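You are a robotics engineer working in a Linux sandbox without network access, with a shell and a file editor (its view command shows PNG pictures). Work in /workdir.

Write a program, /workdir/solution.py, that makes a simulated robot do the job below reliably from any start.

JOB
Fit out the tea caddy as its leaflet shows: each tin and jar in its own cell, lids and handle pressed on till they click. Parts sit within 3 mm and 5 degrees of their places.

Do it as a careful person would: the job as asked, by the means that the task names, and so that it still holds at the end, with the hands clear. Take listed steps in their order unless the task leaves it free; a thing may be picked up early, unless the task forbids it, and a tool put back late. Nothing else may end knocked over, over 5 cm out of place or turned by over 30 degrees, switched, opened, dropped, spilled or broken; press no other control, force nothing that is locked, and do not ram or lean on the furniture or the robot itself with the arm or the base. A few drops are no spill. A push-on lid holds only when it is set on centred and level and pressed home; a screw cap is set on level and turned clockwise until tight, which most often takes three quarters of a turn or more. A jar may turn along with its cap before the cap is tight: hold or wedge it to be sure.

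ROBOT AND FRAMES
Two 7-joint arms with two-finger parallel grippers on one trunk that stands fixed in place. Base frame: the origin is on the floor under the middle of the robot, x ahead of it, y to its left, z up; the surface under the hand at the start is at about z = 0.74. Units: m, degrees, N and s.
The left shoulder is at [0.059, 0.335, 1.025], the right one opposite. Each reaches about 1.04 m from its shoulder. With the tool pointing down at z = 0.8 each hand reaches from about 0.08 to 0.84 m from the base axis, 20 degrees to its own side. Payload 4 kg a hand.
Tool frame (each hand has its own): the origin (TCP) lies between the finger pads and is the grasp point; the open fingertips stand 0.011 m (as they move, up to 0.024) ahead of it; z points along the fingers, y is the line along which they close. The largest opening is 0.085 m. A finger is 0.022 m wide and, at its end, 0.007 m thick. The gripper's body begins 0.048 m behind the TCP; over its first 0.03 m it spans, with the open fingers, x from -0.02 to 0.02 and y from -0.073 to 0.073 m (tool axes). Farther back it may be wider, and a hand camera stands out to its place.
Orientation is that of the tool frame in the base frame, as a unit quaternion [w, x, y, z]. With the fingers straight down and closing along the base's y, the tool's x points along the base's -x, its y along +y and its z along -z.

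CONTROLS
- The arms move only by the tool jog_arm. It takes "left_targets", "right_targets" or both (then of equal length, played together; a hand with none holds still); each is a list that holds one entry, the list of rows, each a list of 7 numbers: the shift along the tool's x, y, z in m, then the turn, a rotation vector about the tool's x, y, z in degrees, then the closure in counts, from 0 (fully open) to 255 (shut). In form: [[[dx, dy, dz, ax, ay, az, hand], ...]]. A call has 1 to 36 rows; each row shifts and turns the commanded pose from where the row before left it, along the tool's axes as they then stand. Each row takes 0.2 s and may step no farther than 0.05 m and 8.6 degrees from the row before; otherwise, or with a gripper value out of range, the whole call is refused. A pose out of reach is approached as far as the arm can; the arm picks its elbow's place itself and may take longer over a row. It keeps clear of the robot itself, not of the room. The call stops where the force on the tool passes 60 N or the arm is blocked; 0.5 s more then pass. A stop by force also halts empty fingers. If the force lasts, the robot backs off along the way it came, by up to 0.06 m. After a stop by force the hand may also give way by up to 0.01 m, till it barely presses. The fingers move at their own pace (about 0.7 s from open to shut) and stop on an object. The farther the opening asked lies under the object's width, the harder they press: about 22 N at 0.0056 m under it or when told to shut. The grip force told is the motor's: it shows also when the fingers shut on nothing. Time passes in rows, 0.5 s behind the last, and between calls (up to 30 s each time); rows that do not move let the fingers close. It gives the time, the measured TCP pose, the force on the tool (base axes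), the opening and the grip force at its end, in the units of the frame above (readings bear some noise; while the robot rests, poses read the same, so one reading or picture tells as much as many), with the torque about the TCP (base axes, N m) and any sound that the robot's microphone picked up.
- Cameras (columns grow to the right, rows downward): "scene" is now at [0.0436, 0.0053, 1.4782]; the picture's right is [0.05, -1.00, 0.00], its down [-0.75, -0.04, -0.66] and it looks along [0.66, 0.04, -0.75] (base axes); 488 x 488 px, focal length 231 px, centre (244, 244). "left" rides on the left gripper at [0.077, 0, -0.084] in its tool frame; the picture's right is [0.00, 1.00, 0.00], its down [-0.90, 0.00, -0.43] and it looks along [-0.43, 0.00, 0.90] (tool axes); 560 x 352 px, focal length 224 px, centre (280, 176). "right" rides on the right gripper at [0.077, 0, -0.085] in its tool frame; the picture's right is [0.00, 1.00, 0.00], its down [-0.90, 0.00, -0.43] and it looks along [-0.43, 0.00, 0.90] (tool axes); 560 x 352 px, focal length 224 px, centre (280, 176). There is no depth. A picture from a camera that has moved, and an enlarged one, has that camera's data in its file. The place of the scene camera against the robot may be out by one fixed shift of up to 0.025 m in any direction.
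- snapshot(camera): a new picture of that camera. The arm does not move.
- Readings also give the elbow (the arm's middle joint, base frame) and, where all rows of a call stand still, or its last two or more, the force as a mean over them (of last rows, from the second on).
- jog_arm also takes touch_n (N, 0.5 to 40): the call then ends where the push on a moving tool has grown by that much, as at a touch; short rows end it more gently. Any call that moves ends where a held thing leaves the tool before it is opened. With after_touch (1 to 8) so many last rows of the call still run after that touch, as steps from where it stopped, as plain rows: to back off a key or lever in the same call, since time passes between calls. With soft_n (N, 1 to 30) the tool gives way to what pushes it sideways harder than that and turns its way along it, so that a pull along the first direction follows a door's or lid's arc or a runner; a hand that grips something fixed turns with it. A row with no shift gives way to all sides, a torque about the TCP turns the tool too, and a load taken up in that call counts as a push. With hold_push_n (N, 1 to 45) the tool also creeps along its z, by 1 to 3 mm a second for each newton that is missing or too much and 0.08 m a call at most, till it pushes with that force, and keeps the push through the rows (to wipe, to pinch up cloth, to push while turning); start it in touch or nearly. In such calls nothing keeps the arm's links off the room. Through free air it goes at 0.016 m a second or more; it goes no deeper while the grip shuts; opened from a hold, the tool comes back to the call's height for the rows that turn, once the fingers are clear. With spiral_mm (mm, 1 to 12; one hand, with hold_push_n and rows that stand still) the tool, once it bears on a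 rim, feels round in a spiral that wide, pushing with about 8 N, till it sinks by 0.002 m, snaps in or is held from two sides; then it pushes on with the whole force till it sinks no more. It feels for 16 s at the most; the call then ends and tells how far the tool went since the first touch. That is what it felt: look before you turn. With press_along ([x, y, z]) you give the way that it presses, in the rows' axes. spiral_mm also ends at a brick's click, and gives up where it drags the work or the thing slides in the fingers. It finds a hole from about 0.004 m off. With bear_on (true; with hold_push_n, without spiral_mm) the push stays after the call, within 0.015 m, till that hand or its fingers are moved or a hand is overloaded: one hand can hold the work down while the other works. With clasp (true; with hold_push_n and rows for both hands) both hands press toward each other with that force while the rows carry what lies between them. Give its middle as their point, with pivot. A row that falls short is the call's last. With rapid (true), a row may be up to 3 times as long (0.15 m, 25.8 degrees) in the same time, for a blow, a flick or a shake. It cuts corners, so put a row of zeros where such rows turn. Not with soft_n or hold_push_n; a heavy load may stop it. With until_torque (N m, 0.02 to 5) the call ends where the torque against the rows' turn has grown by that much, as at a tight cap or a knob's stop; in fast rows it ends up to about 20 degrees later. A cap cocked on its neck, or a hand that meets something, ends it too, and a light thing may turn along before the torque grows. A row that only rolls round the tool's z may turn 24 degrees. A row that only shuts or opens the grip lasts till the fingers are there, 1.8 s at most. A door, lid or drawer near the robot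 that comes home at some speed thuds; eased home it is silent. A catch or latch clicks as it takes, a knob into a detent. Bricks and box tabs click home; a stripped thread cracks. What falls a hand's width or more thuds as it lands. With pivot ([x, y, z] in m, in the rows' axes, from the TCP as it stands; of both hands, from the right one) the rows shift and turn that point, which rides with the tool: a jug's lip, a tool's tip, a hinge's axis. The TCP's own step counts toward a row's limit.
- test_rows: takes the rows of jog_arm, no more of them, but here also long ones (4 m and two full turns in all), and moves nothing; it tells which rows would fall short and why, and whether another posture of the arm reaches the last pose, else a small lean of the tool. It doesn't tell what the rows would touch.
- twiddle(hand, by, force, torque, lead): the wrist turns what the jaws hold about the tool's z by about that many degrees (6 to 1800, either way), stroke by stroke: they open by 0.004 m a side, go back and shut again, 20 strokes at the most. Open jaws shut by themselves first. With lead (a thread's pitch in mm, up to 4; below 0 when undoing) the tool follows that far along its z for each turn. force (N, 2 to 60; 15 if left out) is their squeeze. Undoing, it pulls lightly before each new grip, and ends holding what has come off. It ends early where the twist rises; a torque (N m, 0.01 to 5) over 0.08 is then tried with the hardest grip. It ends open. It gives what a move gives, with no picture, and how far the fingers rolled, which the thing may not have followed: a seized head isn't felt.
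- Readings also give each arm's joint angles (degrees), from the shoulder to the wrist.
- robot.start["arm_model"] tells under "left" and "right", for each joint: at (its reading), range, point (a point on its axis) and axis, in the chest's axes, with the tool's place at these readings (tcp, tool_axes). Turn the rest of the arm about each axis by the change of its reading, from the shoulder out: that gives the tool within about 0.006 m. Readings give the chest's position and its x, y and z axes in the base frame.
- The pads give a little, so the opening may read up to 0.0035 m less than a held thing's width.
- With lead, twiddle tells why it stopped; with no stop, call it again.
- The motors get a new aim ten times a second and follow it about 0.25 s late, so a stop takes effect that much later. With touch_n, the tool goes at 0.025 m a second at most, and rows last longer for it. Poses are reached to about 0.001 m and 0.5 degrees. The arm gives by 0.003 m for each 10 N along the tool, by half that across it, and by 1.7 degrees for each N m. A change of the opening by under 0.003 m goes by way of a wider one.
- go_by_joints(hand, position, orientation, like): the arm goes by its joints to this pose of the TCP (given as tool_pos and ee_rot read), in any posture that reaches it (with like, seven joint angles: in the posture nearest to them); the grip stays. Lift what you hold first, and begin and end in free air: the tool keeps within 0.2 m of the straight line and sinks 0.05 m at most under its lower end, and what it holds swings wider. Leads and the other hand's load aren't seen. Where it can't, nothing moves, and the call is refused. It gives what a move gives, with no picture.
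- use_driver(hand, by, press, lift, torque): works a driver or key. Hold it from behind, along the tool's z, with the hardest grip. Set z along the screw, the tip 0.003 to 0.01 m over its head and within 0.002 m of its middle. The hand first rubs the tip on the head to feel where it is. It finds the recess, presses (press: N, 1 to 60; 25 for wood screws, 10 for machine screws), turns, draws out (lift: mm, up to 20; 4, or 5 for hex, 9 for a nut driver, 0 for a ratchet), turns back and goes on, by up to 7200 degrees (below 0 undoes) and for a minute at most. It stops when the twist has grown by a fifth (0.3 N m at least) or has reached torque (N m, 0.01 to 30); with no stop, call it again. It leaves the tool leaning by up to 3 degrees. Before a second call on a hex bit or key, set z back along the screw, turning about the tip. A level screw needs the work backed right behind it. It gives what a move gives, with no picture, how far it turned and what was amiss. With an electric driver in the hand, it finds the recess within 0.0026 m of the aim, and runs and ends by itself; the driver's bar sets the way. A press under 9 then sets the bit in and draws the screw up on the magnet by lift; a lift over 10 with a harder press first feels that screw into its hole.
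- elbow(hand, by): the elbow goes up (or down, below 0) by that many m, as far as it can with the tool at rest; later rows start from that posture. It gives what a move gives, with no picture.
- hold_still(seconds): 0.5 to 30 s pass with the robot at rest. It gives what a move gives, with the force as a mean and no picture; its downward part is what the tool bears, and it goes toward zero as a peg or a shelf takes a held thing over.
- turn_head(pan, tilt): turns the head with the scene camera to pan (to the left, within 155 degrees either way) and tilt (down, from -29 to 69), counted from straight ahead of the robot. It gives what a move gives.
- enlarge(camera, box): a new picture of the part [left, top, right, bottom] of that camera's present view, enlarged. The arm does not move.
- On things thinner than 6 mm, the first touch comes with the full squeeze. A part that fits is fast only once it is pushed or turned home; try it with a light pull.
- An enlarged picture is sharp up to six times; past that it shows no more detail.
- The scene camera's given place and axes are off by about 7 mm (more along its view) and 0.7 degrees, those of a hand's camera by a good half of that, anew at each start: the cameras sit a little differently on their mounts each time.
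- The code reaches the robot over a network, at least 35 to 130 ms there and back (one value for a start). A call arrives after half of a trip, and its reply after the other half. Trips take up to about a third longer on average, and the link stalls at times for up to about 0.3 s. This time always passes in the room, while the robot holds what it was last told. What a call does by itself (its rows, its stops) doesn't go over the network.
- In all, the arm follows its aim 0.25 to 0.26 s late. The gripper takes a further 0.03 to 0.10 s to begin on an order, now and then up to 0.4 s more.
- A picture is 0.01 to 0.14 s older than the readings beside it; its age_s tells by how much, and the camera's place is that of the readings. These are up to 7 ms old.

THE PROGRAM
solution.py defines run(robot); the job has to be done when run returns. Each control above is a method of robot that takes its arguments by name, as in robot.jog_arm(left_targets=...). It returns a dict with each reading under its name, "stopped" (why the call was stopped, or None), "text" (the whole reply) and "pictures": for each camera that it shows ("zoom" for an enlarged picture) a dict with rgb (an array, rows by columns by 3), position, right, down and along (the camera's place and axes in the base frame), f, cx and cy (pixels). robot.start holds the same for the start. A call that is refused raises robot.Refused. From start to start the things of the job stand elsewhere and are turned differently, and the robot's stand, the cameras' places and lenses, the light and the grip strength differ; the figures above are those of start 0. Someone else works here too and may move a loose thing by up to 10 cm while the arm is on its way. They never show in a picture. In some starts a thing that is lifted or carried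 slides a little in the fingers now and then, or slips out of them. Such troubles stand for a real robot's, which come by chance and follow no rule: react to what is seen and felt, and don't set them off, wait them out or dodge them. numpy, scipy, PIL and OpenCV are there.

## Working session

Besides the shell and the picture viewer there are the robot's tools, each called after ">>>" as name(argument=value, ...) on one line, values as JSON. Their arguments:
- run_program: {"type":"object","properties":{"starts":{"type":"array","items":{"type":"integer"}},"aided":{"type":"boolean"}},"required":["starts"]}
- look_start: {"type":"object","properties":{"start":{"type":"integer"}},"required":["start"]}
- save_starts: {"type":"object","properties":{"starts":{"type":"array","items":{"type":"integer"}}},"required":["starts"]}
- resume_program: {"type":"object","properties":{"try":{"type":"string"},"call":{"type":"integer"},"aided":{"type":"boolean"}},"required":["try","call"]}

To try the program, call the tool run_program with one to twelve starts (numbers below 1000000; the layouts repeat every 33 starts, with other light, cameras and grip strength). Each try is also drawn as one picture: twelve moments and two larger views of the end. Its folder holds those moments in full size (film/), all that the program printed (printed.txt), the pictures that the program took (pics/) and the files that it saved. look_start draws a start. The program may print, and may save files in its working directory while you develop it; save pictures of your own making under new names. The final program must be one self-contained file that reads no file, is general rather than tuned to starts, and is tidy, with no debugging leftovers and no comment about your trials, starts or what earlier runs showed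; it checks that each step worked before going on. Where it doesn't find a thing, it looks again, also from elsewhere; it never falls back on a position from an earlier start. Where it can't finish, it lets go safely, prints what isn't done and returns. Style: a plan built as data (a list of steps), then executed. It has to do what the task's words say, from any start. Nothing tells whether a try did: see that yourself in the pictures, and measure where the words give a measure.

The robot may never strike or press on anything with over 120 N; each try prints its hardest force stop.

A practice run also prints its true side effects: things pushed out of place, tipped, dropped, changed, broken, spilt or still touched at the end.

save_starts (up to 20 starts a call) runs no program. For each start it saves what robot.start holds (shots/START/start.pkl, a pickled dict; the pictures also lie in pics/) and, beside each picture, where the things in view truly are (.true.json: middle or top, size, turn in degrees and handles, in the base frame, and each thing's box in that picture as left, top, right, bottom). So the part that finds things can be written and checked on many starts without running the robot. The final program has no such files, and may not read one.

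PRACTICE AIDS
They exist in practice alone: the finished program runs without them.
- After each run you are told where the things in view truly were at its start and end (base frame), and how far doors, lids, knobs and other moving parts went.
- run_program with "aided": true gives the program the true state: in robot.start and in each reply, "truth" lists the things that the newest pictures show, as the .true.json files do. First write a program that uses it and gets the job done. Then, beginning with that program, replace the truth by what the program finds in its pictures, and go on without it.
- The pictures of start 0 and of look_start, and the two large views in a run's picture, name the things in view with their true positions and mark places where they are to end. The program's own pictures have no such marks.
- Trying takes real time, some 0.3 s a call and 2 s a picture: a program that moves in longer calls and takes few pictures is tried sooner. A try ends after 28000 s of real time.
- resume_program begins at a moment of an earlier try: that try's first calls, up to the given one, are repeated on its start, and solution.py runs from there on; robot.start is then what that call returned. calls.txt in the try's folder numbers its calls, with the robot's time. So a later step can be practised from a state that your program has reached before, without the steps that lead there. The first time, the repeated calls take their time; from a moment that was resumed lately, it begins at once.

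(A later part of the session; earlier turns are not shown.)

```bash
cd /workdir; cat src/60_grasps.py src/65_hands.py
```

```text
# ---------------------------------------------------------------- choosing grasps

PAD_POINT = 0.006       # how far behind the fingertips a thing is meant to be pinched
# The long divider stands so near the handle that the hand has to come a little askew.
SKEWS = [(0, 0, 0)] + [(a * roll, 0, b * yaw) for roll, yaw in ((3, 2), (3, 4)) for a in (1, -1) for b in (1, -1)]
MEETING_PLACES = [(0.5, 0, 1.0), (0.6, 0, 1.0), (0.42, 0, 0.98)]


@dataclass
class Hold:
    """A way of having a part between the pads."""
    cost: float
    frame: np.ndarray   # the part's frame in the tool frame
    pinch: np.ndarray   # the point midway between the pads' contacts, in the part's frame
    width: float        # the opening that the gripper reads on it
    opening: float      # the opening with which the fingers come to it
    depth: float        # how far the fingertips reach past the pinch
    room: float = 0.002     # the least gap between the hand and what it is not to touch


@dataclass
class Handling:
    """How a kind of part is gripped and set in."""
    holds: list
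    turns: range        # turns about its axis that leave it the same
    entry: float        # how high over its seat it meets the opening
    force: float        # the push that seats it
    clicks: bool = False


@dataclass
class Grasp:
    cost: float
    arm: Arm
    hold: Hold
    tool: np.ndarray    # the tool's pose
    exit: tuple = ()    # the shifts by which a picked thing is drawn out
    taker: object = None    # the grasp of the hand that takes the thing over


def holds(width, opening, height, pitches, rolls=(0,), places=(0,), depth=PAD_POINT):
    """Holds at a height and at places along the part, with the fingers leaning. Height and depth may go by the pitch."""
    found = []
    for x, pitch, roll in itertools.product(places, pitches, rolls):
        z, past = (value(pitch) if callable(value) else value for value in (height, depth))
        tool = pose((x, 0, z), tool_axes(0, pitch, roll)) @ pose(UP * (past - finger_tip(width)))
        cost = 20 * abs(x) + min(abs(pitch) / 25, 3) ** 2 + 0.3 * (pitch < 0) + min(abs(roll) / 15, 3) ** 2
        found.append(Hold(cost, inv(tool), np.array([x, 0, z]), width, opening, past))
    return found


def tips_at(height):
    """The height of the pinch, for each pitch, at which the fingers' foremost corner is at that height."""
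    def pinch(pitch):
        cosine, sine = np.cos(np.radians(pitch)), np.sin(np.radians(pitch))
        return height + PAD_POINT * cosine + np.copysign(0.011 * sine, cosine)
    return pinch


def tips_under(drop):
    """The depth, for each pitch, at which the fingers' lowest corner is that far under the middle of a lying part."""
    return lambda pitch: (drop - 0.011 * abs(np.sin(np.radians(pitch)))) / np.cos(np.radians(pitch))


ROUND, HALF_TURN, SIDEWAYS = range(0, 360, 15), range(0, 360, 180), (90, -90)
LEANS = (0, 15, -15, 30, -30)
PITCHES = (0, 12, -12, 24, -24, 36, -36, 48)
STEEP = PITCHES + (-48, 60, -60, 72, -72)
LYING_BARREL = holds(0.0483, 0.066, 0.022, (90, -90, 110, -110), depth=0.008)

# Each kind's first holds are for a part that stands; the further ones are for one that has fallen.
HANDLING = {
    SHORT_DIVIDER: Handling(holds(0.0045, 0.022, tips_at(0.021), PITCHES)
                            + holds(0.0396, 0.054, 0.02, LEANS, SIDEWAYS, (-0.044, -0.032, 0.032, 0.044), tips_under(0.0014)),
                            HALF_TURN, 0.032, 7),
    LONG_DIVIDER: Handling(holds(0.0045, 0.018, tips_at(0.021), PITCHES + (52, 56, 62), places=(0, -0.0295, 0.0295))
                           + holds(0.0396, 0.054, 0.02, LEANS, SIDEWAYS, (-0.08, -0.04, -0.02, 0.02, 0.04, 0.08), tips_under(0.0014)),
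                           HALF_TURN, 0.04, 7),
    TIN: Handling(holds(0.0483, 0.063, tips_at(0.051), STEEP) + LYING_BARREL, ROUND, 0.04, 5),
    LIDDED_TIN: Handling(holds(0.0503, 0.065, tips_at(0.075), STEEP) + LYING_BARREL, ROUND, 0.04, 5),
    JAR: Handling(holds(0.0425, 0.057, tips_at(0.0575), STEEP) + LYING_BARREL, ROUND, 0.04, 5),
    LID: Handling(holds(0.0503, 0.065, tips_at(0.003), STEEP) + holds(0.0503, 0.065, tips_at(0.0122), (135, -135, 120, -120)),
                  ROUND, 0.011, 14, True),
    HANDLE: Handling(holds(0.0196, 0.04, HANDLE_BAR, (0, 12, -12, 24, -24), (0, 10, -10, 20, -20), depth=0.01)
                     + holds(0.0196, 0.04, HANDLE_BAR, LEANS, SIDEWAYS, (-0.032, 0.032), tips_under(0.007)),
                     HALF_TURN, HANDLE_PIN, 25, True),
}


def cheapest(grasps):
    return min(filter(None, grasps), key=lambda grasp: grasp.cost, default=None)


def backed(tool, length):
    return tool @ pose(-UP * length)


def nearest_turn(thing, frame, like):
    """The turn about its axis that leaves the thing the same and brings the frame nearest to `like`."""
    yaw = bearing((inv(frame) @ like)[:, 0])
    return 180 * round(yaw / 180) if thing.flat else yaw


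def squared(thing, hold, frame):
    """The hold on a thing that was in that frame, as the flat pads force it to be when they close."""
    frame = frame @ upright((0, 0, 0), nearest_turn(thing, frame, hold.frame))
    if thing.kind in (SHORT_DIVIDER, LONG_DIVIDER):
        axis = frame[:3, np.abs(frame[1, :3]).argmax()]
        change = swing(axis, axis * (0, 1, 0))
    else:
        axis = frame[:3, 0 if thing.kind is HANDLE else 2]
        change = swing(axis, axis * (1, 0, 1))
    frame = pose(apply(frame, hold.pinch) * (1, 0, 1), turn(*change) @ frame[:3, :3]) @ pose(-hold.pinch)
    return replace(hold, frame=frame, room=0.0005)


class Planner:
    """Each of picking, placing, relaying and passing gives the best grasp of its sort for an arm and a hold, or None."""

    def __init__(self, world):
        self.world, self.arms = world, world.rig.arms

    def judge(self, options, thing):
        """The cheapest of the options, each a grasp with the (solids, poses) that have to be free for it."""
        room, ground, best = self.world.solids(thing), self.world.ground(), None
        for grasp, needs in sorted(options, key=lambda option: option[0].cost):
            if best and grasp.cost > best.cost:
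                break
            gap = 0.012
            for solids in (solids.moved(frame) for solids, frames in needs for frame in frames):
                gap = solids.gap(room, gap)
                if min(gap, solids.gap(ground, 0.003)) < grasp.hold.room:
                    break
            else:
                best = cheapest([best, replace(grasp, cost=grasp.cost + (0.012 - gap) ** 2 * 4e4)])
        return best

    def choose(self, thing, *uses, arms=None):
        """The cheapest arm and hold for all the uses, each (method, frame). Gives the first use's grasp."""
        best = None
        for hold, arm in itertools.product(sorted(HANDLING[thing.kind].holds, key=lambda hold: hold.cost), arms or self.arms):
            if best and hold.cost + 1 > best.cost:
                break
            grasps = list(itertools.takewhile(bool, (use(arm, thing, frame, hold) for use, frame in uses)))
            if len(grasps) == len(uses):
                best = cheapest([best, replace(grasps[0], cost=hold.cost + sum(grasp.cost for grasp in grasps))])
        return best

    def picking(self, arm, thing, frame, hold):
        """Picking the thing up from the frame."""
        options, tight = [], thing.kind is LONG_DIVIDER
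        for yaw, skew in itertools.product(HANDLING[thing.kind].turns, SKEWS if tight else SKEWS[:1]):
            tool = frame @ upright(hold.pinch * (np.cos(np.radians(yaw)), 0, 1)) @ pose(rotation=turn(*skew) @ turn(z=yaw))
            tool = tool @ pose(-hold.pinch) @ inv(hold.frame)
            cost = arm.strain(tool) + (norm(skew) / 3) ** 2 + (0 if thing.flat else (tool[2, 1] / 0.1) ** 2)
            aside = [(UP * 0.024, UP * 0.024 + side * tool[:3, 1], UP * 0.05 + 1.5 * side * tool[:3, 1]) for side in (-0.04, 0.04)]
            for exit in [(UP * 0.03, UP * 0.06)] + aside * tight:
                way_in, way_out = [backed(tool, length) for length in (0, 0.02, 0.04)], [shifted(tool, shift) for shift in exit]
                if tool[2, 2] < -0.2 and all(map(arm.reaches, (tool, way_in[-1], way_out[-1]))):
                    needs = [(gripper(hold.opening), way_in), (gripper(hold.width), way_out)]
                    options.append((Grasp(cost + len(exit) / 2, arm, hold, tool, exit), needs))
        return self.judge(options, thing)

    def placing(self, arm, thing, frame, hold, turns=None):
        """Setting the thing down at the frame."""
        handling, options = HANDLING[thing.kind], []
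        for yaw in turns or handling.turns:
            tool = frame @ upright((0, 0, 0), yaw) @ inv(hold.frame)
            way = [shifted(tool, UP * height) for height in (0, 0.015, 0.03, handling.entry + 0.02)]
            if tool[2, 2] < -0.2 and arm.reaches(way[0]) and arm.reaches(way[-1]):
                options.append((Grasp(arm.strain(tool), arm, hold, tool), [(gripper(hold.width + 0.007), way)]))
        return self.judge(options, thing)

    def free_spots(self, thing, near, stance=pose()):
        """Free and level places for the thing in that stance, on the table or on the rack, the nearest first."""
        world, standing = self.world, stance[2, 2] > 0.9
        room, yaws = world.solids(thing), [0] if standing and not thing.flat else range(0, 180, 30)
        frames = [upright(point + UP * world.floor(point), yaw) @ stance
                  for point in grid((0.33, -0.42, 0), (0.74, 0.56, 0), 0.04) for yaw in yaws]
        if standing and thing.kind is HANDLE:
            frames = [world.rack.frame]
        if standing and thing.kind is LONG_DIVIDER:
            frames += [world.rack.frame @ upright((0, y, RACK_TOP), yaw) for y in (0.115, 0.135) for yaw in (0, -9, 9)]
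        for frame in sorted(frames, key=lambda frame: norm((frame[:3, 3] - near)[:2])):
            on_rack = standing and (thing.kind is HANDLE or frame[2, 3] > TABLE + RACK_TOP)
            if thing.kind.solids.moved(shifted(frame, UP * 0.042 * on_rack)).gap(room, 0.02) >= 0.02:
                yield frame

    def clearing(self, arm):
        """Setting the held thing down anywhere, upright or else as it may lie."""
        thing = arm.held
        for rotation in [turn()] + FALLEN[thing.kind]:
            for spot in itertools.islice(self.free_spots(thing, thing.middle, thing.kind.resting(rotation)), 60):
                if grasp := self.placing(arm, thing, spot, arm.hold):
                    return grasp
        raise Trouble(f"there is no spot for the {thing.name}")

    def relaying(self, arm, thing, goal, hold):
        """Standing the thing on a spot from which it can be taken again for the goal."""
        if hold.frame[2, 2] > -0.2 or thing.kind is HANDLE:
            return None
        place, near, found = self.choose(thing, (self.placing, goal)), (2 * thing.middle + goal[:3, 3]) / 3, []
        for spot in itertools.islice(self.free_spots(thing, near), 150) if place else ():
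            detour = 10 * norm((spot[:3, 3] - near)[:2])
            if found and (len(found) > 12 or detour + 2 > cheapest(found).cost):
                break
            down = self.placing(arm, thing, spot, hold)
            up = down and self.picking(place.arm, thing, spot, place.hold)
            if up:
                found.append(replace(down, cost=down.cost + up.cost + detour))
        return cheapest(found)

    def passing(self, arm, thing, goal, hold):
        """Holding the thing out to the other hand, which takes it in a hold that suits the goal."""
        handling, best = HANDLING[thing.kind], None
        for taken in sorted(handling.holds, key=lambda hold: hold.cost):
            if best and taken.cost + 2 > best.cost:
                break
            for yaw in handling.turns[::1 if thing.flat else 2] if self.placing(arm.other, thing, goal, taken) else ():
                taker = hold.frame @ upright((0, 0, 0), yaw) @ inv(taken.frame)
                ways = [backed(taker, length) for length in (0, 0.03, 0.06, 0.1)] + [pose(UP * 0.03) @ taker]
                gap = min(gripper(taken.opening).moved(frame).gap(gripper(hold.opening), 0.012) for frame in ways)
                if gap > 0.004:
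                    best = cheapest([best, self.meeting(arm, thing, hold, Grasp(taken.cost + (0.012 - gap) * 400, arm.other, taken, taker))])
        return best

    def meeting(self, arm, thing, hold, taker):
        """Where the hands meet, given the taker's pose in the giver's frame: each leans in from its own side."""
        between, apart = unit(UP + taker.tool[:3, 2]), unit(UP - taker.tool[:3, 2])
        axes = np.array([np.cross(between, apart) * arm.sign, apart * arm.sign, between])
        options, load = [], gripper(hold.width) + thing.kind.solids.moved(hold.frame)
        for place, yaw, lean_out in itertools.product(MEETING_PLACES, (0, -20, 20, -40, 40), (0, 20, -20)):
            give = pose(place, turn(z=yaw) @ turn(y=-lean_out) @ FINGERS_DOWN @ (axes * [[np.linalg.det(axes)], [1], [1]]))
            take = give @ taker.tool
            if all(one.reaches(backed(tool, length)) for one, tool in ((arm, give), (arm.other, take)) for length in (0, 0.1)):
                cost = taker.cost + arm.strain(give) + arm.other.strain(take) + (yaw / 40) ** 2
                grasp = Grasp(cost, arm, hold, give, taker=replace(taker, tool=take))
                options.append((grasp, [(load, [give]), (gripper(taker.hold.opening), [take])]))
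        return self.judge(options, thing)


# ---------------------------------------------------------------- handling

class Handler:
    """Picks things up, stands them down and passes them from hand to hand."""

    def __init__(self, world):
        self.world, self.rig, self.planner = world, world.rig, Planner(world)

    def fetch(self, part, goal):
        """Gets such a part into a hand, in a hold that suits the goal. Gives that arm."""
        planner = self.planner
        for _ in range(6):
            arm = next((arm for arm in self.rig.arms if arm.held), None)
            if not arm:
                self.pick(*self.choose(part, goal))
            elif arm.held.name != part:
                self.put_down(planner.clearing(arm))
            elif planner.placing(arm, arm.held, goal, arm.hold):
                return arm
            elif grasp := planner.relaying(arm, arm.held, goal, arm.hold):
                self.put_down(grasp)
            elif grasp := planner.passing(arm, arm.held, goal, arm.hold):
                self.hand_over(grasp)
            else:
                self.put_down(planner.clearing(arm))
        raise Trouble(f"no hold on the {part} was reached that suits its place")

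    def choose(self, part, goal):
        """Which of the parts of that name to pick up, and how."""
        planner = self.planner
        things = sorted((thing for thing in self.world.loose if thing.name == part), key=lambda thing: norm(thing.middle - goal[:3, 3]))
        for use, thing in itertools.product((planner.placing, planner.relaying, planner.passing), things):
            if grasp := planner.choose(thing, (planner.picking, thing.frame), (use, goal)):
                return thing, grasp
        raise Trouble(f"no grip on the {part} is free" if things else f"no {part} is in sight")

    def pick(self, thing, grasp):
        """Grips the thing, after two looks on the way. It is drawn out with the hand's next travel."""
        world, arm, hold = self.world, grasp.arm, grasp.hold
        world.park(arm.other)
        arm.grip(hold.opening)
        world.travel(arm, arm.drawn_in(backed(grasp.tool, 0.11)))
        near = [other for other in world.loose if norm(other.middle - thing.middle) < 0.17 and (other is thing or not world.in_rack(other))]
        self.check(near, self.rig.look(arm, [thing.middle], 0.2))
        grasp = self.planner.picking(arm, thing, thing.frame, hold)
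        if not grasp:
            raise Trouble(f"the grip on the {thing.name} is not free")
        relative = inv(thing.frame) @ grasp.tool
        world.travel(arm, backed(grasp.tool, 0.04))
        self.check([thing], self.rig.look(arm, thing.solids.wire))
        world.lose(thing)
        self.close_on(arm, thing, hold, thing.frame @ relative)
        world.lost.remove(thing)
        arm.way_out = [shifted(arm.aim, shift) for shift in grasp.exit]

    def check(self, things, picture):
        if not self.world.check(things, [picture]):
            raise Trouble(f"the {self.world.lost[-1].name} is not where it was")

    def close_on(self, arm, thing, hold, tool):
        """Feels its way in to the thing and grips it. Beside a thin one, the fingertips first touch the ground."""
        arm.way_out = [backed(tool, 0.04)]
        arm.move(backed(tool, 0.03))
        if hold.depth < 0.003:
            arm.feel(backed(tool, -0.007), 3, 0.003)
            tool = backed(arm.aim, finger_tip(hold.width) - finger_tip(hold.opening))
        elif arm.feel(tool, 4):
            raise Trouble(f"the fingers met something on their way to the {thing.name}")
        arm.move(tool)
        arm.grip(0)
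        if abs(arm.read("grip_width") - hold.width) > 0.003:
            arm.grip(hold.opening)
            raise Trouble(f"the fingers did not close on the {thing.name}")
        arm.held, arm.hold = thing, squared(thing, hold, inv(arm.pose) @ thing.frame)

    def hand_over(self, grasp):
        world, thing, giver, taker, hold = self.world, grasp.arm.held, grasp.arm, grasp.taker.arm, grasp.taker.hold
        relative = inv(grasp.tool @ giver.hold.frame) @ grasp.taker.tool
        world.park(taker)
        world.travel(giver, grasp.tool)
        taker.grip(hold.opening)
        for length, lookers in ((0.1, (giver, taker)), (0.04, (taker,))):
            world.travel(taker, backed(thing.frame @ relative, length))
            if world.measure_hold(giver, [self.rig.look(arm, thing.solids.wire) for arm in lookers]) is False:
                raise Trouble(f"the {thing.name} is not seen in the hand")
        self.close_on(taker, thing, hold, thing.frame @ relative)
        giver.held, giver.way_out, taker.way_out = None, [backed(giver.aim, 0.1)], []
        giver.grip(giver.hold.opening)
        world.park(giver)

    def check_hold(self, arm, closely=False):
        """Sees how the held thing sits. One that is flat or has slid is also looked at from the side."""
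        thing, before, closely = arm.held, arm.held.solids.wire, closely or arm.held.flat
        pictures = [self.rig.look(arm, before, 0.025)] + (self.world.view_across(arm) if closely else [])
        found = self.world.measure_hold(arm, pictures)
        if not closely and (not found or norm(thing.solids.wire - before, axis=1).max() > 0.005):
            self.check_hold(arm, True)
        elif found is False:
            raise Trouble(f"the {thing.name} is not seen in the hand")

    def tool_for(self, arm, goal, like=None):
        """The tool's pose for setting the held thing down at the goal; turned as in `like`, if that is given."""
        turns = None if like is None else [nearest_turn(arm.held, goal, like @ arm.hold.frame)]
        grasp = self.planner.placing(arm, arm.held, goal, arm.hold, turns)
        if not grasp:
            raise Trouble(f"the {arm.held.name} can't be set down in this hold")
        return grasp.tool

    def put_down(self, grasp):
        arm, spot = grasp.arm, grasp.tool @ grasp.hold.frame
        self.world.travel(arm, shifted(grasp.tool, UP * 0.025))
        self.check_hold(arm)
        tool = self.tool_for(arm, spot, grasp.tool)
        self.world.travel(arm, shifted(tool, UP * 0.008))
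        arm.way_out = [shifted(tool, UP * 0.025)]
        if not arm.lower(tool[2, 3] - 0.012, 2):
            raise Trouble(f"the {arm.held.name} found no footing")
        self.world.loose.append(arm.held)
        arm.held.frame = shifted(spot, (arm.held.frame - spot)[:3, 3] * (1, 1, 0))
        self.release(arm)

    @staticmethod
    def release(arm):
        arm.held, arm.way_out = None, [shifted(arm.aim, UP * 0.04)]
        arm.grip(arm.hold.width + 0.007)
        arm.leave()
```

```bash
cd /workdir; cat src/70_steps.py; cat dev/rec.py dev/drop.py dev/_cfg.py; cat res.py t19.py
```

```text
# ---------------------------------------------------------------- the job

@dataclass(eq=False)
class Step:
    part: str
    place: np.ndarray   # the part's frame in the caddy's
    onto: str = ""      # the tin that a lid goes on

    def __str__(self):
        return f"{self.part} on the {self.onto}" if self.onto else self.part


TEAS, PANTRY = ("black tea", "green tea", "mint tea", "lemon tea"), ("coffee", "cocoa", "sugar", "honey")
COLUMNS, BACK_ROW, FRONT_ROW = (np.arange(4) - 1.5) * CELL_PITCH, CELL_PITCH / 2, -CELL_PITCH / 2
LID_SEAT, HANDLE_SEAT = 0.082, 0.023

PLAN = [
    *(Step("short divider", upright((x, 0, CADDY_FLOOR), 90)) for x in (-CELL_PITCH, 0, CELL_PITCH)),
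    Step("long divider", upright((0, 0, CADDY_FLOOR))),
    *(Step(tea, upright((x, BACK_ROW, CADDY_FLOOR))) for tea, x in zip(TEAS, COLUMNS)),
    *(Step("lid", upright((x, BACK_ROW, LID_SEAT)), tea) for tea, x in zip(TEAS, COLUMNS)),
    *(Step(jar, upright((x, FRONT_ROW, CADDY_FLOOR))) for jar, x in zip(PANTRY, COLUMNS)),
    Step("handle", upright((0, 0, HANDLE_SEAT))),
]
ATTEMPTS = 8            # at any one step
CENTRED = 0.0008        # a round part is let go of this near to its cell's middle
OFF_CENTRE = 0.002      # and is centred again where it is seen farther off than this
OFF_PLACE = 0.003       # the same, once the handle is in the way
RISEN = 0.005           # a flat part that is seen this far over its seat is set in again


class Fitter:
    """Carries out the steps."""

    def __init__(self, robot):
        self.rig = Rig(robot)
        self.world = World(self.rig)
        self.handler = Handler(self.world)
        self.done = {}      # the steps that are done, with the part that each has left in the caddy

    def pending(self):
        return [step for step in PLAN if step not in self.done]

    def base(self, step):
        """The thing that the step's part goes into or onto."""
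        return next((thing for thing in self.world.seated if thing.name == step.onto), self.world.caddy)

    def goal(self, step):
        goal = self.world.caddy.frame @ step.place
        return shifted(goal, (self.base(step).middle - goal[:3, 3]) * (1, 1, 0)) if step.onto else goal

    def carry_out(self, step):
        arm = self.handler.fetch(step.part, self.goal(step))
        self.insert(arm, step)
        self.inspect(arm)

    def recover(self):
        """Takes the hands out of the way, and sees where everything is now."""
        for arm in self.rig.arms:
            arm.aim = arm.pose
            if arm.held and arm.empty:
                self.world.lost.append(arm.held)
                arm.held = None
                arm.grip(arm.read("grip_width") + 0.007)
        self.world.search()

    def withdraw(self):
        """Sets down what is still held and takes the hands clear."""
        for arm in self.rig.arms:
            try:
                arm.aim = arm.pose
                if arm.held and arm.empty:
                    arm.held = None
                if arm.held:
                    self.handler.put_down(self.handler.planner.clearing(arm))
                self.world.park(arm)
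            except Trouble as trouble:
                print(trouble)

    # ---- setting in

    def insert(self, arm, step):
        thing, goal = arm.held, self.goal(step)
        self.rig.sounds.clear()
        if not thing.flat and not step.onto and norm((thing.frame - goal)[:3, 3]) < 0.008:
            self.line_up(arm, step, arm.aim)
        elif not self.bring_home(arm, step):
            raise Trouble(f"the {thing.name} does not go home")
        if not thing.flat:
            self.centre(arm, self.world.caddy.frame @ step.place)
        if step.onto:
            self.base(step).kind, self.done[step] = LIDDED_TIN, None
        else:
            thing.frame, self.done[step] = self.goal(step), thing
            self.world.seated.append(thing)
        self.handler.release(arm)

    def bring_home(self, arm, step):
        """Carries the held part over its place, lines it up and pushes it in. Tells whether it is home."""
        entry = HANDLING[arm.held.kind].entry
        tool = self.handler.tool_for(arm, self.goal(step))
        self.world.travel(arm, shifted(tool, UP * (entry + 0.07)))
        tool = self.line_up(arm, step, tool, check_base=bool(step.onto))
        for failures in range(4):
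            self.world.travel(arm, shifted(tool, UP * (entry + 0.012)))
            tool = self.line_up(arm, step, tool, closely=failures > 1)
            arm.way_out = [shifted(tool, UP * (entry + 0.012))]
            if self.enter(arm, tool) and self.press(arm, tool):
                return True
        return False

    def line_up(self, arm, step, tool, check_base=False, closely=False):
        """Looks at the place and at the held part. Gives the tool's pose at which the part is home."""
        world = self.world
        pictures = [self.rig.look(arm, world.caddy.solids.wire)]
        if not world.measure(world.caddy, pictures):
            raise Trouble("the caddy is not where it was")
        if check_base and world.measure(self.base(step), pictures) is False:
            raise Trouble(f"the {step.onto} is not in its cell")
        self.handler.check_hold(arm, closely)
        return self.handler.tool_for(arm, self.goal(step), tool)

    @staticmethod
    def enter(arm, tool):
        """Feels the held part into its opening. Tells whether it is in."""
        entry = HANDLING[arm.held.kind].entry
        guided = tool[2, 3] + min(entry, CADDY_RIM - CADDY_FLOOR) - 0.005
        for _ in range(2):
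            arm.move(shifted(tool, UP * (entry + 0.004)), 0.01)
        while arm.pose[2, 3] > guided and arm.lower(guided - 0.002, 2):
            stuck = arm.pose[2, 3]
            if stuck > guided:
                arm.rummage(0.002)
            if arm.pose[2, 3] > max(guided, stuck - 0.002):
                return False
        return True

    def press(self, arm, tool):
        """Pushes the held part to the end of its way. Tells whether it is home."""
        handling, seat = HANDLING[arm.held.kind], tool[2, 3]
        for force in (handling.force, 1.5 * handling.force):
            arm.lower(seat - 0.015, force)
            if self.rig.clicks() if handling.clicks else abs(arm.pose[2, 3] - seat) < 0.003:
                return True
        return False

    @staticmethod
    def centre(arm, place):
        """Shifts a round part, just off the floor, to the middle of its cell."""
        tool = shifted(arm.pose, (place - arm.held.frame)[:3, 3] * (1, 1, 0) + UP * 0.001)
        for _ in range(5):
            if norm((place - arm.held.frame)[:2, 3]) > CENTRED:
                arm.move(tool)

    # ---- checking

    def inspect(self, arm):
        """Measures the parts in the caddy. The steps of those that sit badly in two views are to be done again."""
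        world, steps = self.world, [step for step in PLAN if self.done.get(step)]
        hidden = [step for step in steps[:-1] if self.done[step].flat and any(not thing.flat for thing in world.seated)]
        misses = {step: [] for step in reversed(steps) if step not in hidden}
        for choice in range(2):
            pictures = world.view_caddy(arm, choice) if misses else []
            if pictures and not world.measure(world.caddy, pictures):
                raise Trouble("the caddy is not where it was")
            for step in list(misses) if pictures else ():
                misses[step] += self.miss(step, pictures)
                if misses[step] and norm(np.mean(misses[step], 0)) < 1:
                    del misses[step]
        for step, seen in misses.items():
            print(f"the {step} does not sit well and is set in again")
            world.seated.remove(self.done[step])
            (world.loose if seen else world.lost).append(self.done.pop(step))

    def miss(self, step, pictures):
        """How far the step's part is seen off its place, in shares of what is allowed; as a list, empty where it is gone."""
        thing, goal = self.done[step], self.goal(step)
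        if thing.flat:
            found = self.world.measure_in_plane(thing, pictures, goal[:3, :3])
            miss = UP * max(0, (thing.solids.wire - apply(goal, thing.kind.solids.wire))[:, 2].max()) / RISEN
            thing.frame = goal if miss[2] < 1 else thing.frame
        else:
            found = self.world.measure(thing, pictures)
            miss = (thing.frame - goal)[:3, 3] / (OFF_CENTRE if self.pending() else OFF_PLACE)
        return [] if found is False else [miss]


def run(robot):
    fitter, attempts, troubled = Fitter(robot), Counter(), False
    while fitter.pending() and attempts[fitter.pending()[0]] < ATTEMPTS:
        step = fitter.pending()[0]
        attempts[step] += 1
        try:
            if not fitter.world.surveyed:
                fitter.world.survey()
            elif troubled:
                fitter.recover()
            troubled = False
            fitter.carry_out(step)
        except Trouble as trouble:
            print(f"{step}: {trouble}")
            troubled = True
    fitter.withdraw()
    print("Not done: " + ", ".join(map(str, fitter.pending())) if fitter.pending() else "The caddy is fitted out.")


# ---- development wrapper
import pickle, time as _time, os as _os, traceback as _tb, builtins as _b
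LOG=open('log.txt','w')
np.set_printoptions(precision=1,suppress=True,linewidth=200)
def log(*a): _b.print(*a,file=LOG,flush=True)
def print(*a): log('PRINT',*a)
class Recorder:
    def __init__(s,robot):
        s.robot=robot; s.start=robot.start; s.Refused=robot.Refused; s.n=0; s.f=open('calls.pkl','wb'); s.dump('start',{},robot.start); s.truth=None; s.t=0
    def dump(s,name,kw,r):
        if isinstance(r,dict):
            r=dict(r); r['pictures']={k:{a:b for a,b in v.items() if a!='rgb'} for k,v in (r.get('pictures') or {}).items()}
        pickle.dump((s.n,name,kw,r),s.f); s.f.flush()
    def __getattr__(s,name):
        def f(**kw):
            s.n+=1
            try: r=getattr(s.robot,name)(**kw)
            except s.Refused as e:
                s.dump(name,kw,str(e)); log(s.n,name,'REFUSED',e); raise
            s.truth=r.get('truth') or s.truth; s.t=r.get('time_s',s.t)
            s.dump(name,kw,r); describe(s.n,name,kw,r); return r
        return f
def describe(n,name,kw,r):
    side='left' if 'left_targets' in kw else 'right' if 'right_targets' in kw else kw.get('hand')
    extra={k:str(v)[:150] for k,v in r.items() if not k.startswith(('left_','right_','chest','head','time_s','text','pictures','truth','left joints','right joints','stopped','stops')) and v and 'of its own' not in k}
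    opt={k:v for k,v in kw.items() if k in('touch_n','hold_push_n','camera','soft_n')}
    if name=='test_rows':
        if any('short' in k for k in extra): log(n,name,extra)
    elif side: log(n,r.get('time_s'),name[:3],side[0],len(kw.get(side+'_targets',[[]])[0]),opt or '',r[side+'_tool_pos'],'F',r[side+'_force'],'w',r[side+'_grip_width'],(r['stopped'] or '')[28:70],extra or '')
    else: log(n,name,opt,extra or '')
REC=None
def vs_truth(t):
    tr=[x for x in (REC.truth or []) if isinstance(x,dict) and (t.name in x['name'])and 'centre' in x]
    if not tr or t.frame is None: return ''
    x=min(tr,key=lambda x:norm(x['centre']-t.middle))
    return f"err {(t.middle-x['centre'])*1000} yaw {0 if t.kind.bands else wrap(2*(bearing(t.frame[:,0])-x['yaw']))/2:.1f} lean {lean(t.frame):.1f}/{x['tilt']}"
_measure=World.measure
_support=support; SUP=[]
def support(*a,**k):
    r=_support(*a,**k); SUP.append(round(float(r),2)); return r
def measure(self,thing,pictures,*a,**k):
    f=thing.frame; m=thing.middle; SUP.clear(); r=_measure(self,thing,pictures,*a,**k)
    held=any(arm.held is thing for arm in self.rig.arms)
    log('   M','held' if held else '',thing.name,r,SUP,'d',(thing.middle-m)*1000,turn_vector(thing.frame@inv(f)),vs_truth(thing)); return r
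World.measure=measure
def logged(name):
    old=getattr(World,name)
    def f(self,*a):
        before=list(self.lost); t0=_time.process_time(); old(self,*a)
        if before: log('   D',name,[(t.name,(t.middle*1000).round().tolist(),round(lean(t.frame)),vs_truth(t)) for t in before if t not in self.lost],'lost',[t.name for t in self.lost],'cpu',round(_time.process_time()-t0))
    setattr(World,name,f)
logged('detect'); logged('detect_fallen')
_ex=World.examine
def examine(self,guess):
    log('   EXAMINE',guess.name,guess.middle*1000,round(lean(guess.frame)),vs_truth(guess)); SUP.clear(); r=_ex(self,guess); log('   EXAMINED',*((r.middle*1000,round(lean(r.frame)),vs_truth(r)) if r else ('None',)),'cpu',round(_time.process_time())); return r
World.examine=examine
def hlog(name):
    old=getattr(Handler,name)
    def f(self,*a):
        g=a[-1]; t=inv(g.hold.frame); log('   >>',name,g.arm.side,'cost',round(g.cost,1),'pinch',g.hold.pinch*1000,'tool z in part',t[:3,2].round(2).tolist(),'at',g.tool[:3,3]*1000,'cpu',round(_time.process_time())); return old(self,*a)
    setattr(Handler,name,f)
for _n in ('pick','put_down','hand_over'): hlog(_n)
KINDS=dict(RACK=RACK,LEAFLET=LEAFLET,CADDY=CADDY,HANDLE=HANDLE,TRAY=TRAY,SHORT_DIVIDER=SHORT_DIVIDER,LONG_DIVIDER=LONG_DIVIDER,TIN=TIN,LIDDED_TIN=LIDDED_TIN,JAR=JAR,LID=LID)
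def freeze(x):
    if isinstance(x,Thing): return ('T',x.name,next(k for k,v in KINDS.items() if v is x.kind),x.frame)
    if isinstance(x,Solids): return ('S',vars(x))
    return [freeze(y) for y in x] if isinstance(x,list) else x
def thaw(x):
    if isinstance(x,tuple) and x[0]=='T': return Thing(x[1],KINDS[x[2]],x[3])
    if isinstance(x,tuple) and x[0]=='S': return Solids(**x[1])
    return [thaw(y) for y in x] if isinstance(x,list) else x
def save_state(f):
    st=dict(world={k:freeze(v) for k,v in vars(f.world).items() if k not in('rig','head_turns')},cams=[(c.correction,c.white) for c in (f.rig.left.camera,f.rig.right.camera,f.rig.head)],arms=[(a.aim,a.closure,freeze(a.held),a.hold and vars(a.hold),a.way_out) for a in f.rig.arms],done={PLAN.index(s):t and f.world.seated.index(t) for s,t in f.done.items()})
    pickle.dump(st,open(f'state{REC.n}.pkl','wb'))
_carry=Fitter.carry_out
def carry(self,step):
    k=[s is step for s in PLAN].index(True); save_state(self); log(f'== STEP {k} {step.part} call {REC.n} t {REC.t} cpu {_time.process_time():.0f}'); return _carry(self,step)
Fitter.carry_out=carry
_rec=Fitter.recover
def recover(self):
    save_state(self); log(f'== RECOVER call {REC.n}'); return _rec(self)
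Fitter.recover=recover
_ti=Trouble.__init__
def ti(self,*a): log('!! TROUBLE',*a); _ti(self,*a)
Trouble.__init__=ti
_centre=Fitter.inspect
def inspect(self,arm):
    _centre(self,arm); log('   OFF',' '.join(f"{t.name[:5]} {norm((t.frame-self.goal(s))[:3,3])*1000:.1f}" for s,t in self.done.items() if t and not t.flat))
Fitter.inspect=inspect
_press=Fitter.press
def press(self,arm,tool):
    r=_press(self,arm,tool); log('   PRESS',arm.held.name,r,((arm.pose-tool)[:3,3]*1000),self.rig.sounds); return r
Fitter.press=press
RESUME=None
_fi=Fitter.__init__
def fi(self,robot):
    if not RESUME: return _fi(self,robot)
    start,now,st=pickle.loads(__import__('base64').b64decode(RESUME)); mine=robot.start
    for v in start['pictures'].values(): v['rgb']=np.zeros(v['shape'],np.uint8)
    robot.start=start; _fi(self,robot); self.rig.readings.update(now); self.rig.readings.update(mine)
    for k,v in st['world'].items(): setattr(self.world,k,thaw(v))
    self.world.surveyed=True
    for c,(a,b) in zip((self.rig.left.camera,self.rig.right.camera,self.rig.head),st['cams']): c.correction,c.white=a,b
    for a,x in zip(self.rig.arms,st['arms']): a.aim,a.closure,a.held,a.hold,a.way_out=x[0],x[1],thaw(x[2]),x[3] and Hold(**x[3]),x[4]
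    self.done={PLAN[k]:None if v is None else self.world.seated[v] for k,v in st['done'].items()}
Fitter.__init__=fi
_run=run
def run(robot):
    global REC
    REC=Recorder(robot); t0=_time.time()
    try: _run(REC)
    except Exception as e: log(_tb.format_exc()); _b.print('EXC',str(e)[:80])
    log('== END',REC.n,REC.t,'cpu',round(_time.process_time()),'real',round(_time.time()-t0))

# ---- development: let parts fall on purpose
DROP_PARTS=None; DROP_ROWS=(5,24); DROP_SHARE=1.0; SKIP=()
_rng=None; _due={}; _dropped=set(); _cur=[None]
_targets=Arm.targets; _follow=Arm.follow; _pick=Handler.pick
def pick(self,thing,grasp):
    global _rng
    if _rng is None: _rng=np.random.default_rng(int(abs(self.rig.robot.start['right_tool_pos'][0])*1e4)+int(self.world.caddy.frame[0,3]*1e6))
    _pick(self,thing,grasp); _due.clear()
    if _cur[0] not in _dropped and (DROP_PARTS is None or _cur[0] in DROP_PARTS) and _rng.random()<DROP_SHARE:
        _due[grasp.arm]=int(_rng.integers(*DROP_ROWS))
Handler.pick=pick
def follow(self,way,**o):
    self._inject=None
    if self in _due and self.held and not o and len(way)<=37:
        n=len(way)-1
        if _due[self]<n:
            k=_due.pop(self); _dropped.add(_cur[0]); log('   DROP',self.held.name,'foot',(way[k]@self.hold.frame)[:3,3]*1000)
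            cut=way[:k+4]; cut=cut+[cut[-1]]*(k+4-len(cut)); self._inject=k
            self.rig.call('jog_arm',**self.targets(cut)); self._inject=None; self.aim=self.pose
            return _follow(self,[self.aim]*2)
        _due[self]-=n
    elif o: _due.pop(self,None)
    return _follow(self,way,**o)
def targets(self,way):
    t=_targets(self,way); k=getattr(self,'_inject',None)
    if k is not None:
        for row in t[self.side+'_targets'][0][k:]: row[6]=int(np.interp(self.hold.width+.012,[0,0.0185,0.049,0.0686,FULL_OPENING],[255,200,110,50,0]))
    return t
Arm.follow=follow; Arm.targets=targets
def _run(robot):
    f=Fitter(robot); attempts=Counter(); troubled=False; failed=[]
    for k in SKIP: f.done[PLAN[k]]=None
    while f.pending():
        step=f.pending()[0]; k=_cur[0]=PLAN.index(step); attempts[step]+=1
        if attempts[step]>5 or (step.onto and f.base(step) is f.world.caddy):
            log('!! GIVE UP',k,step); failed.append(k); f.done[step]=None
            if not f.world.surveyed: break
            try:
                f.withdraw()
                if any(a.held for a in f.rig.arms): break
            except Exception: log(_tb.format_exc())
            f.world.lost.clear(); continue
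        try:
            if not f.world.surveyed: f.world.survey()
            elif troubled: f.recover()
            troubled=False; f.carry_out(step)
        except Trouble as t: print(f'{step}: {t}'); troubled=True
    f.withdraw(); print('FAILED',failed)
DROP_SHARE=0.6; DROP_ROWS=(5,18)
# res.py RUN CALL : build solution.py for resuming at a saved step
from lib import *
import base64,subprocess
run,n=sys.argv[1],int(sys.argv[2]); c=calls('runs/'+run); st=pickle.load(open(f'runs/{run}/state{n}.pkl','rb'))
base=[l for l in open(f'runs/{run}/solution.py') if l.startswith("RESUME='")]
if base: start,now,_=pickle.loads(base64.b64decode(base[0].split("'")[1]))
else:
    start=dict(c[0][3]); start.pop('truth',None); now={}
    for k,v in start['pictures'].items(): v['shape']=cv2.imread(f'runs/{run}/pics/000_{k}.png').shape
for _,_,_,r in c[1:n+1]:
    if isinstance(r,dict): now.update({k:v for k,v in r.items() if k.startswith(('left_','right_'))})
open('dev/_res.py','w').write("RESUME='"+base64.b64encode(pickle.dumps((start,now,st))).decode()+"'\n")
subprocess.run(['./mk.sh','dev/_res.py']+sys.argv[3:])
from t14 import *
def world_at(run,n):
    """world from the saved state at call n"""
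    rig,P=pictures('runs/'+run); st=pickle.load(open(f'runs/{run}/state{n}.pkl','rb'))
    for c,(a,b) in zip((rig.left.camera,rig.right.camera,rig.head),st['cams']): c.correction,c.white=a,b
    def thaw(x):
        if isinstance(x,tuple) and x[0]=='T': return Thing(x[1],globals()[x[2]],x[3])
        if isinstance(x,tuple) and x[0]=='S': return Solids(**x[1])
        return [thaw(y) for y in x] if isinstance(x,list) else x
    w=World(rig)
    for k,v in st['world'].items(): setattr(w,k,thaw(v))
    w.was_held=[thaw(a[2]) for a in st['arms'] if a[2]]
    return w,P
def states(run): return sorted(int(f.split('state')[1][:-4]) for f in glob.glob(f'runs/{run}/state*.pkl'))
```

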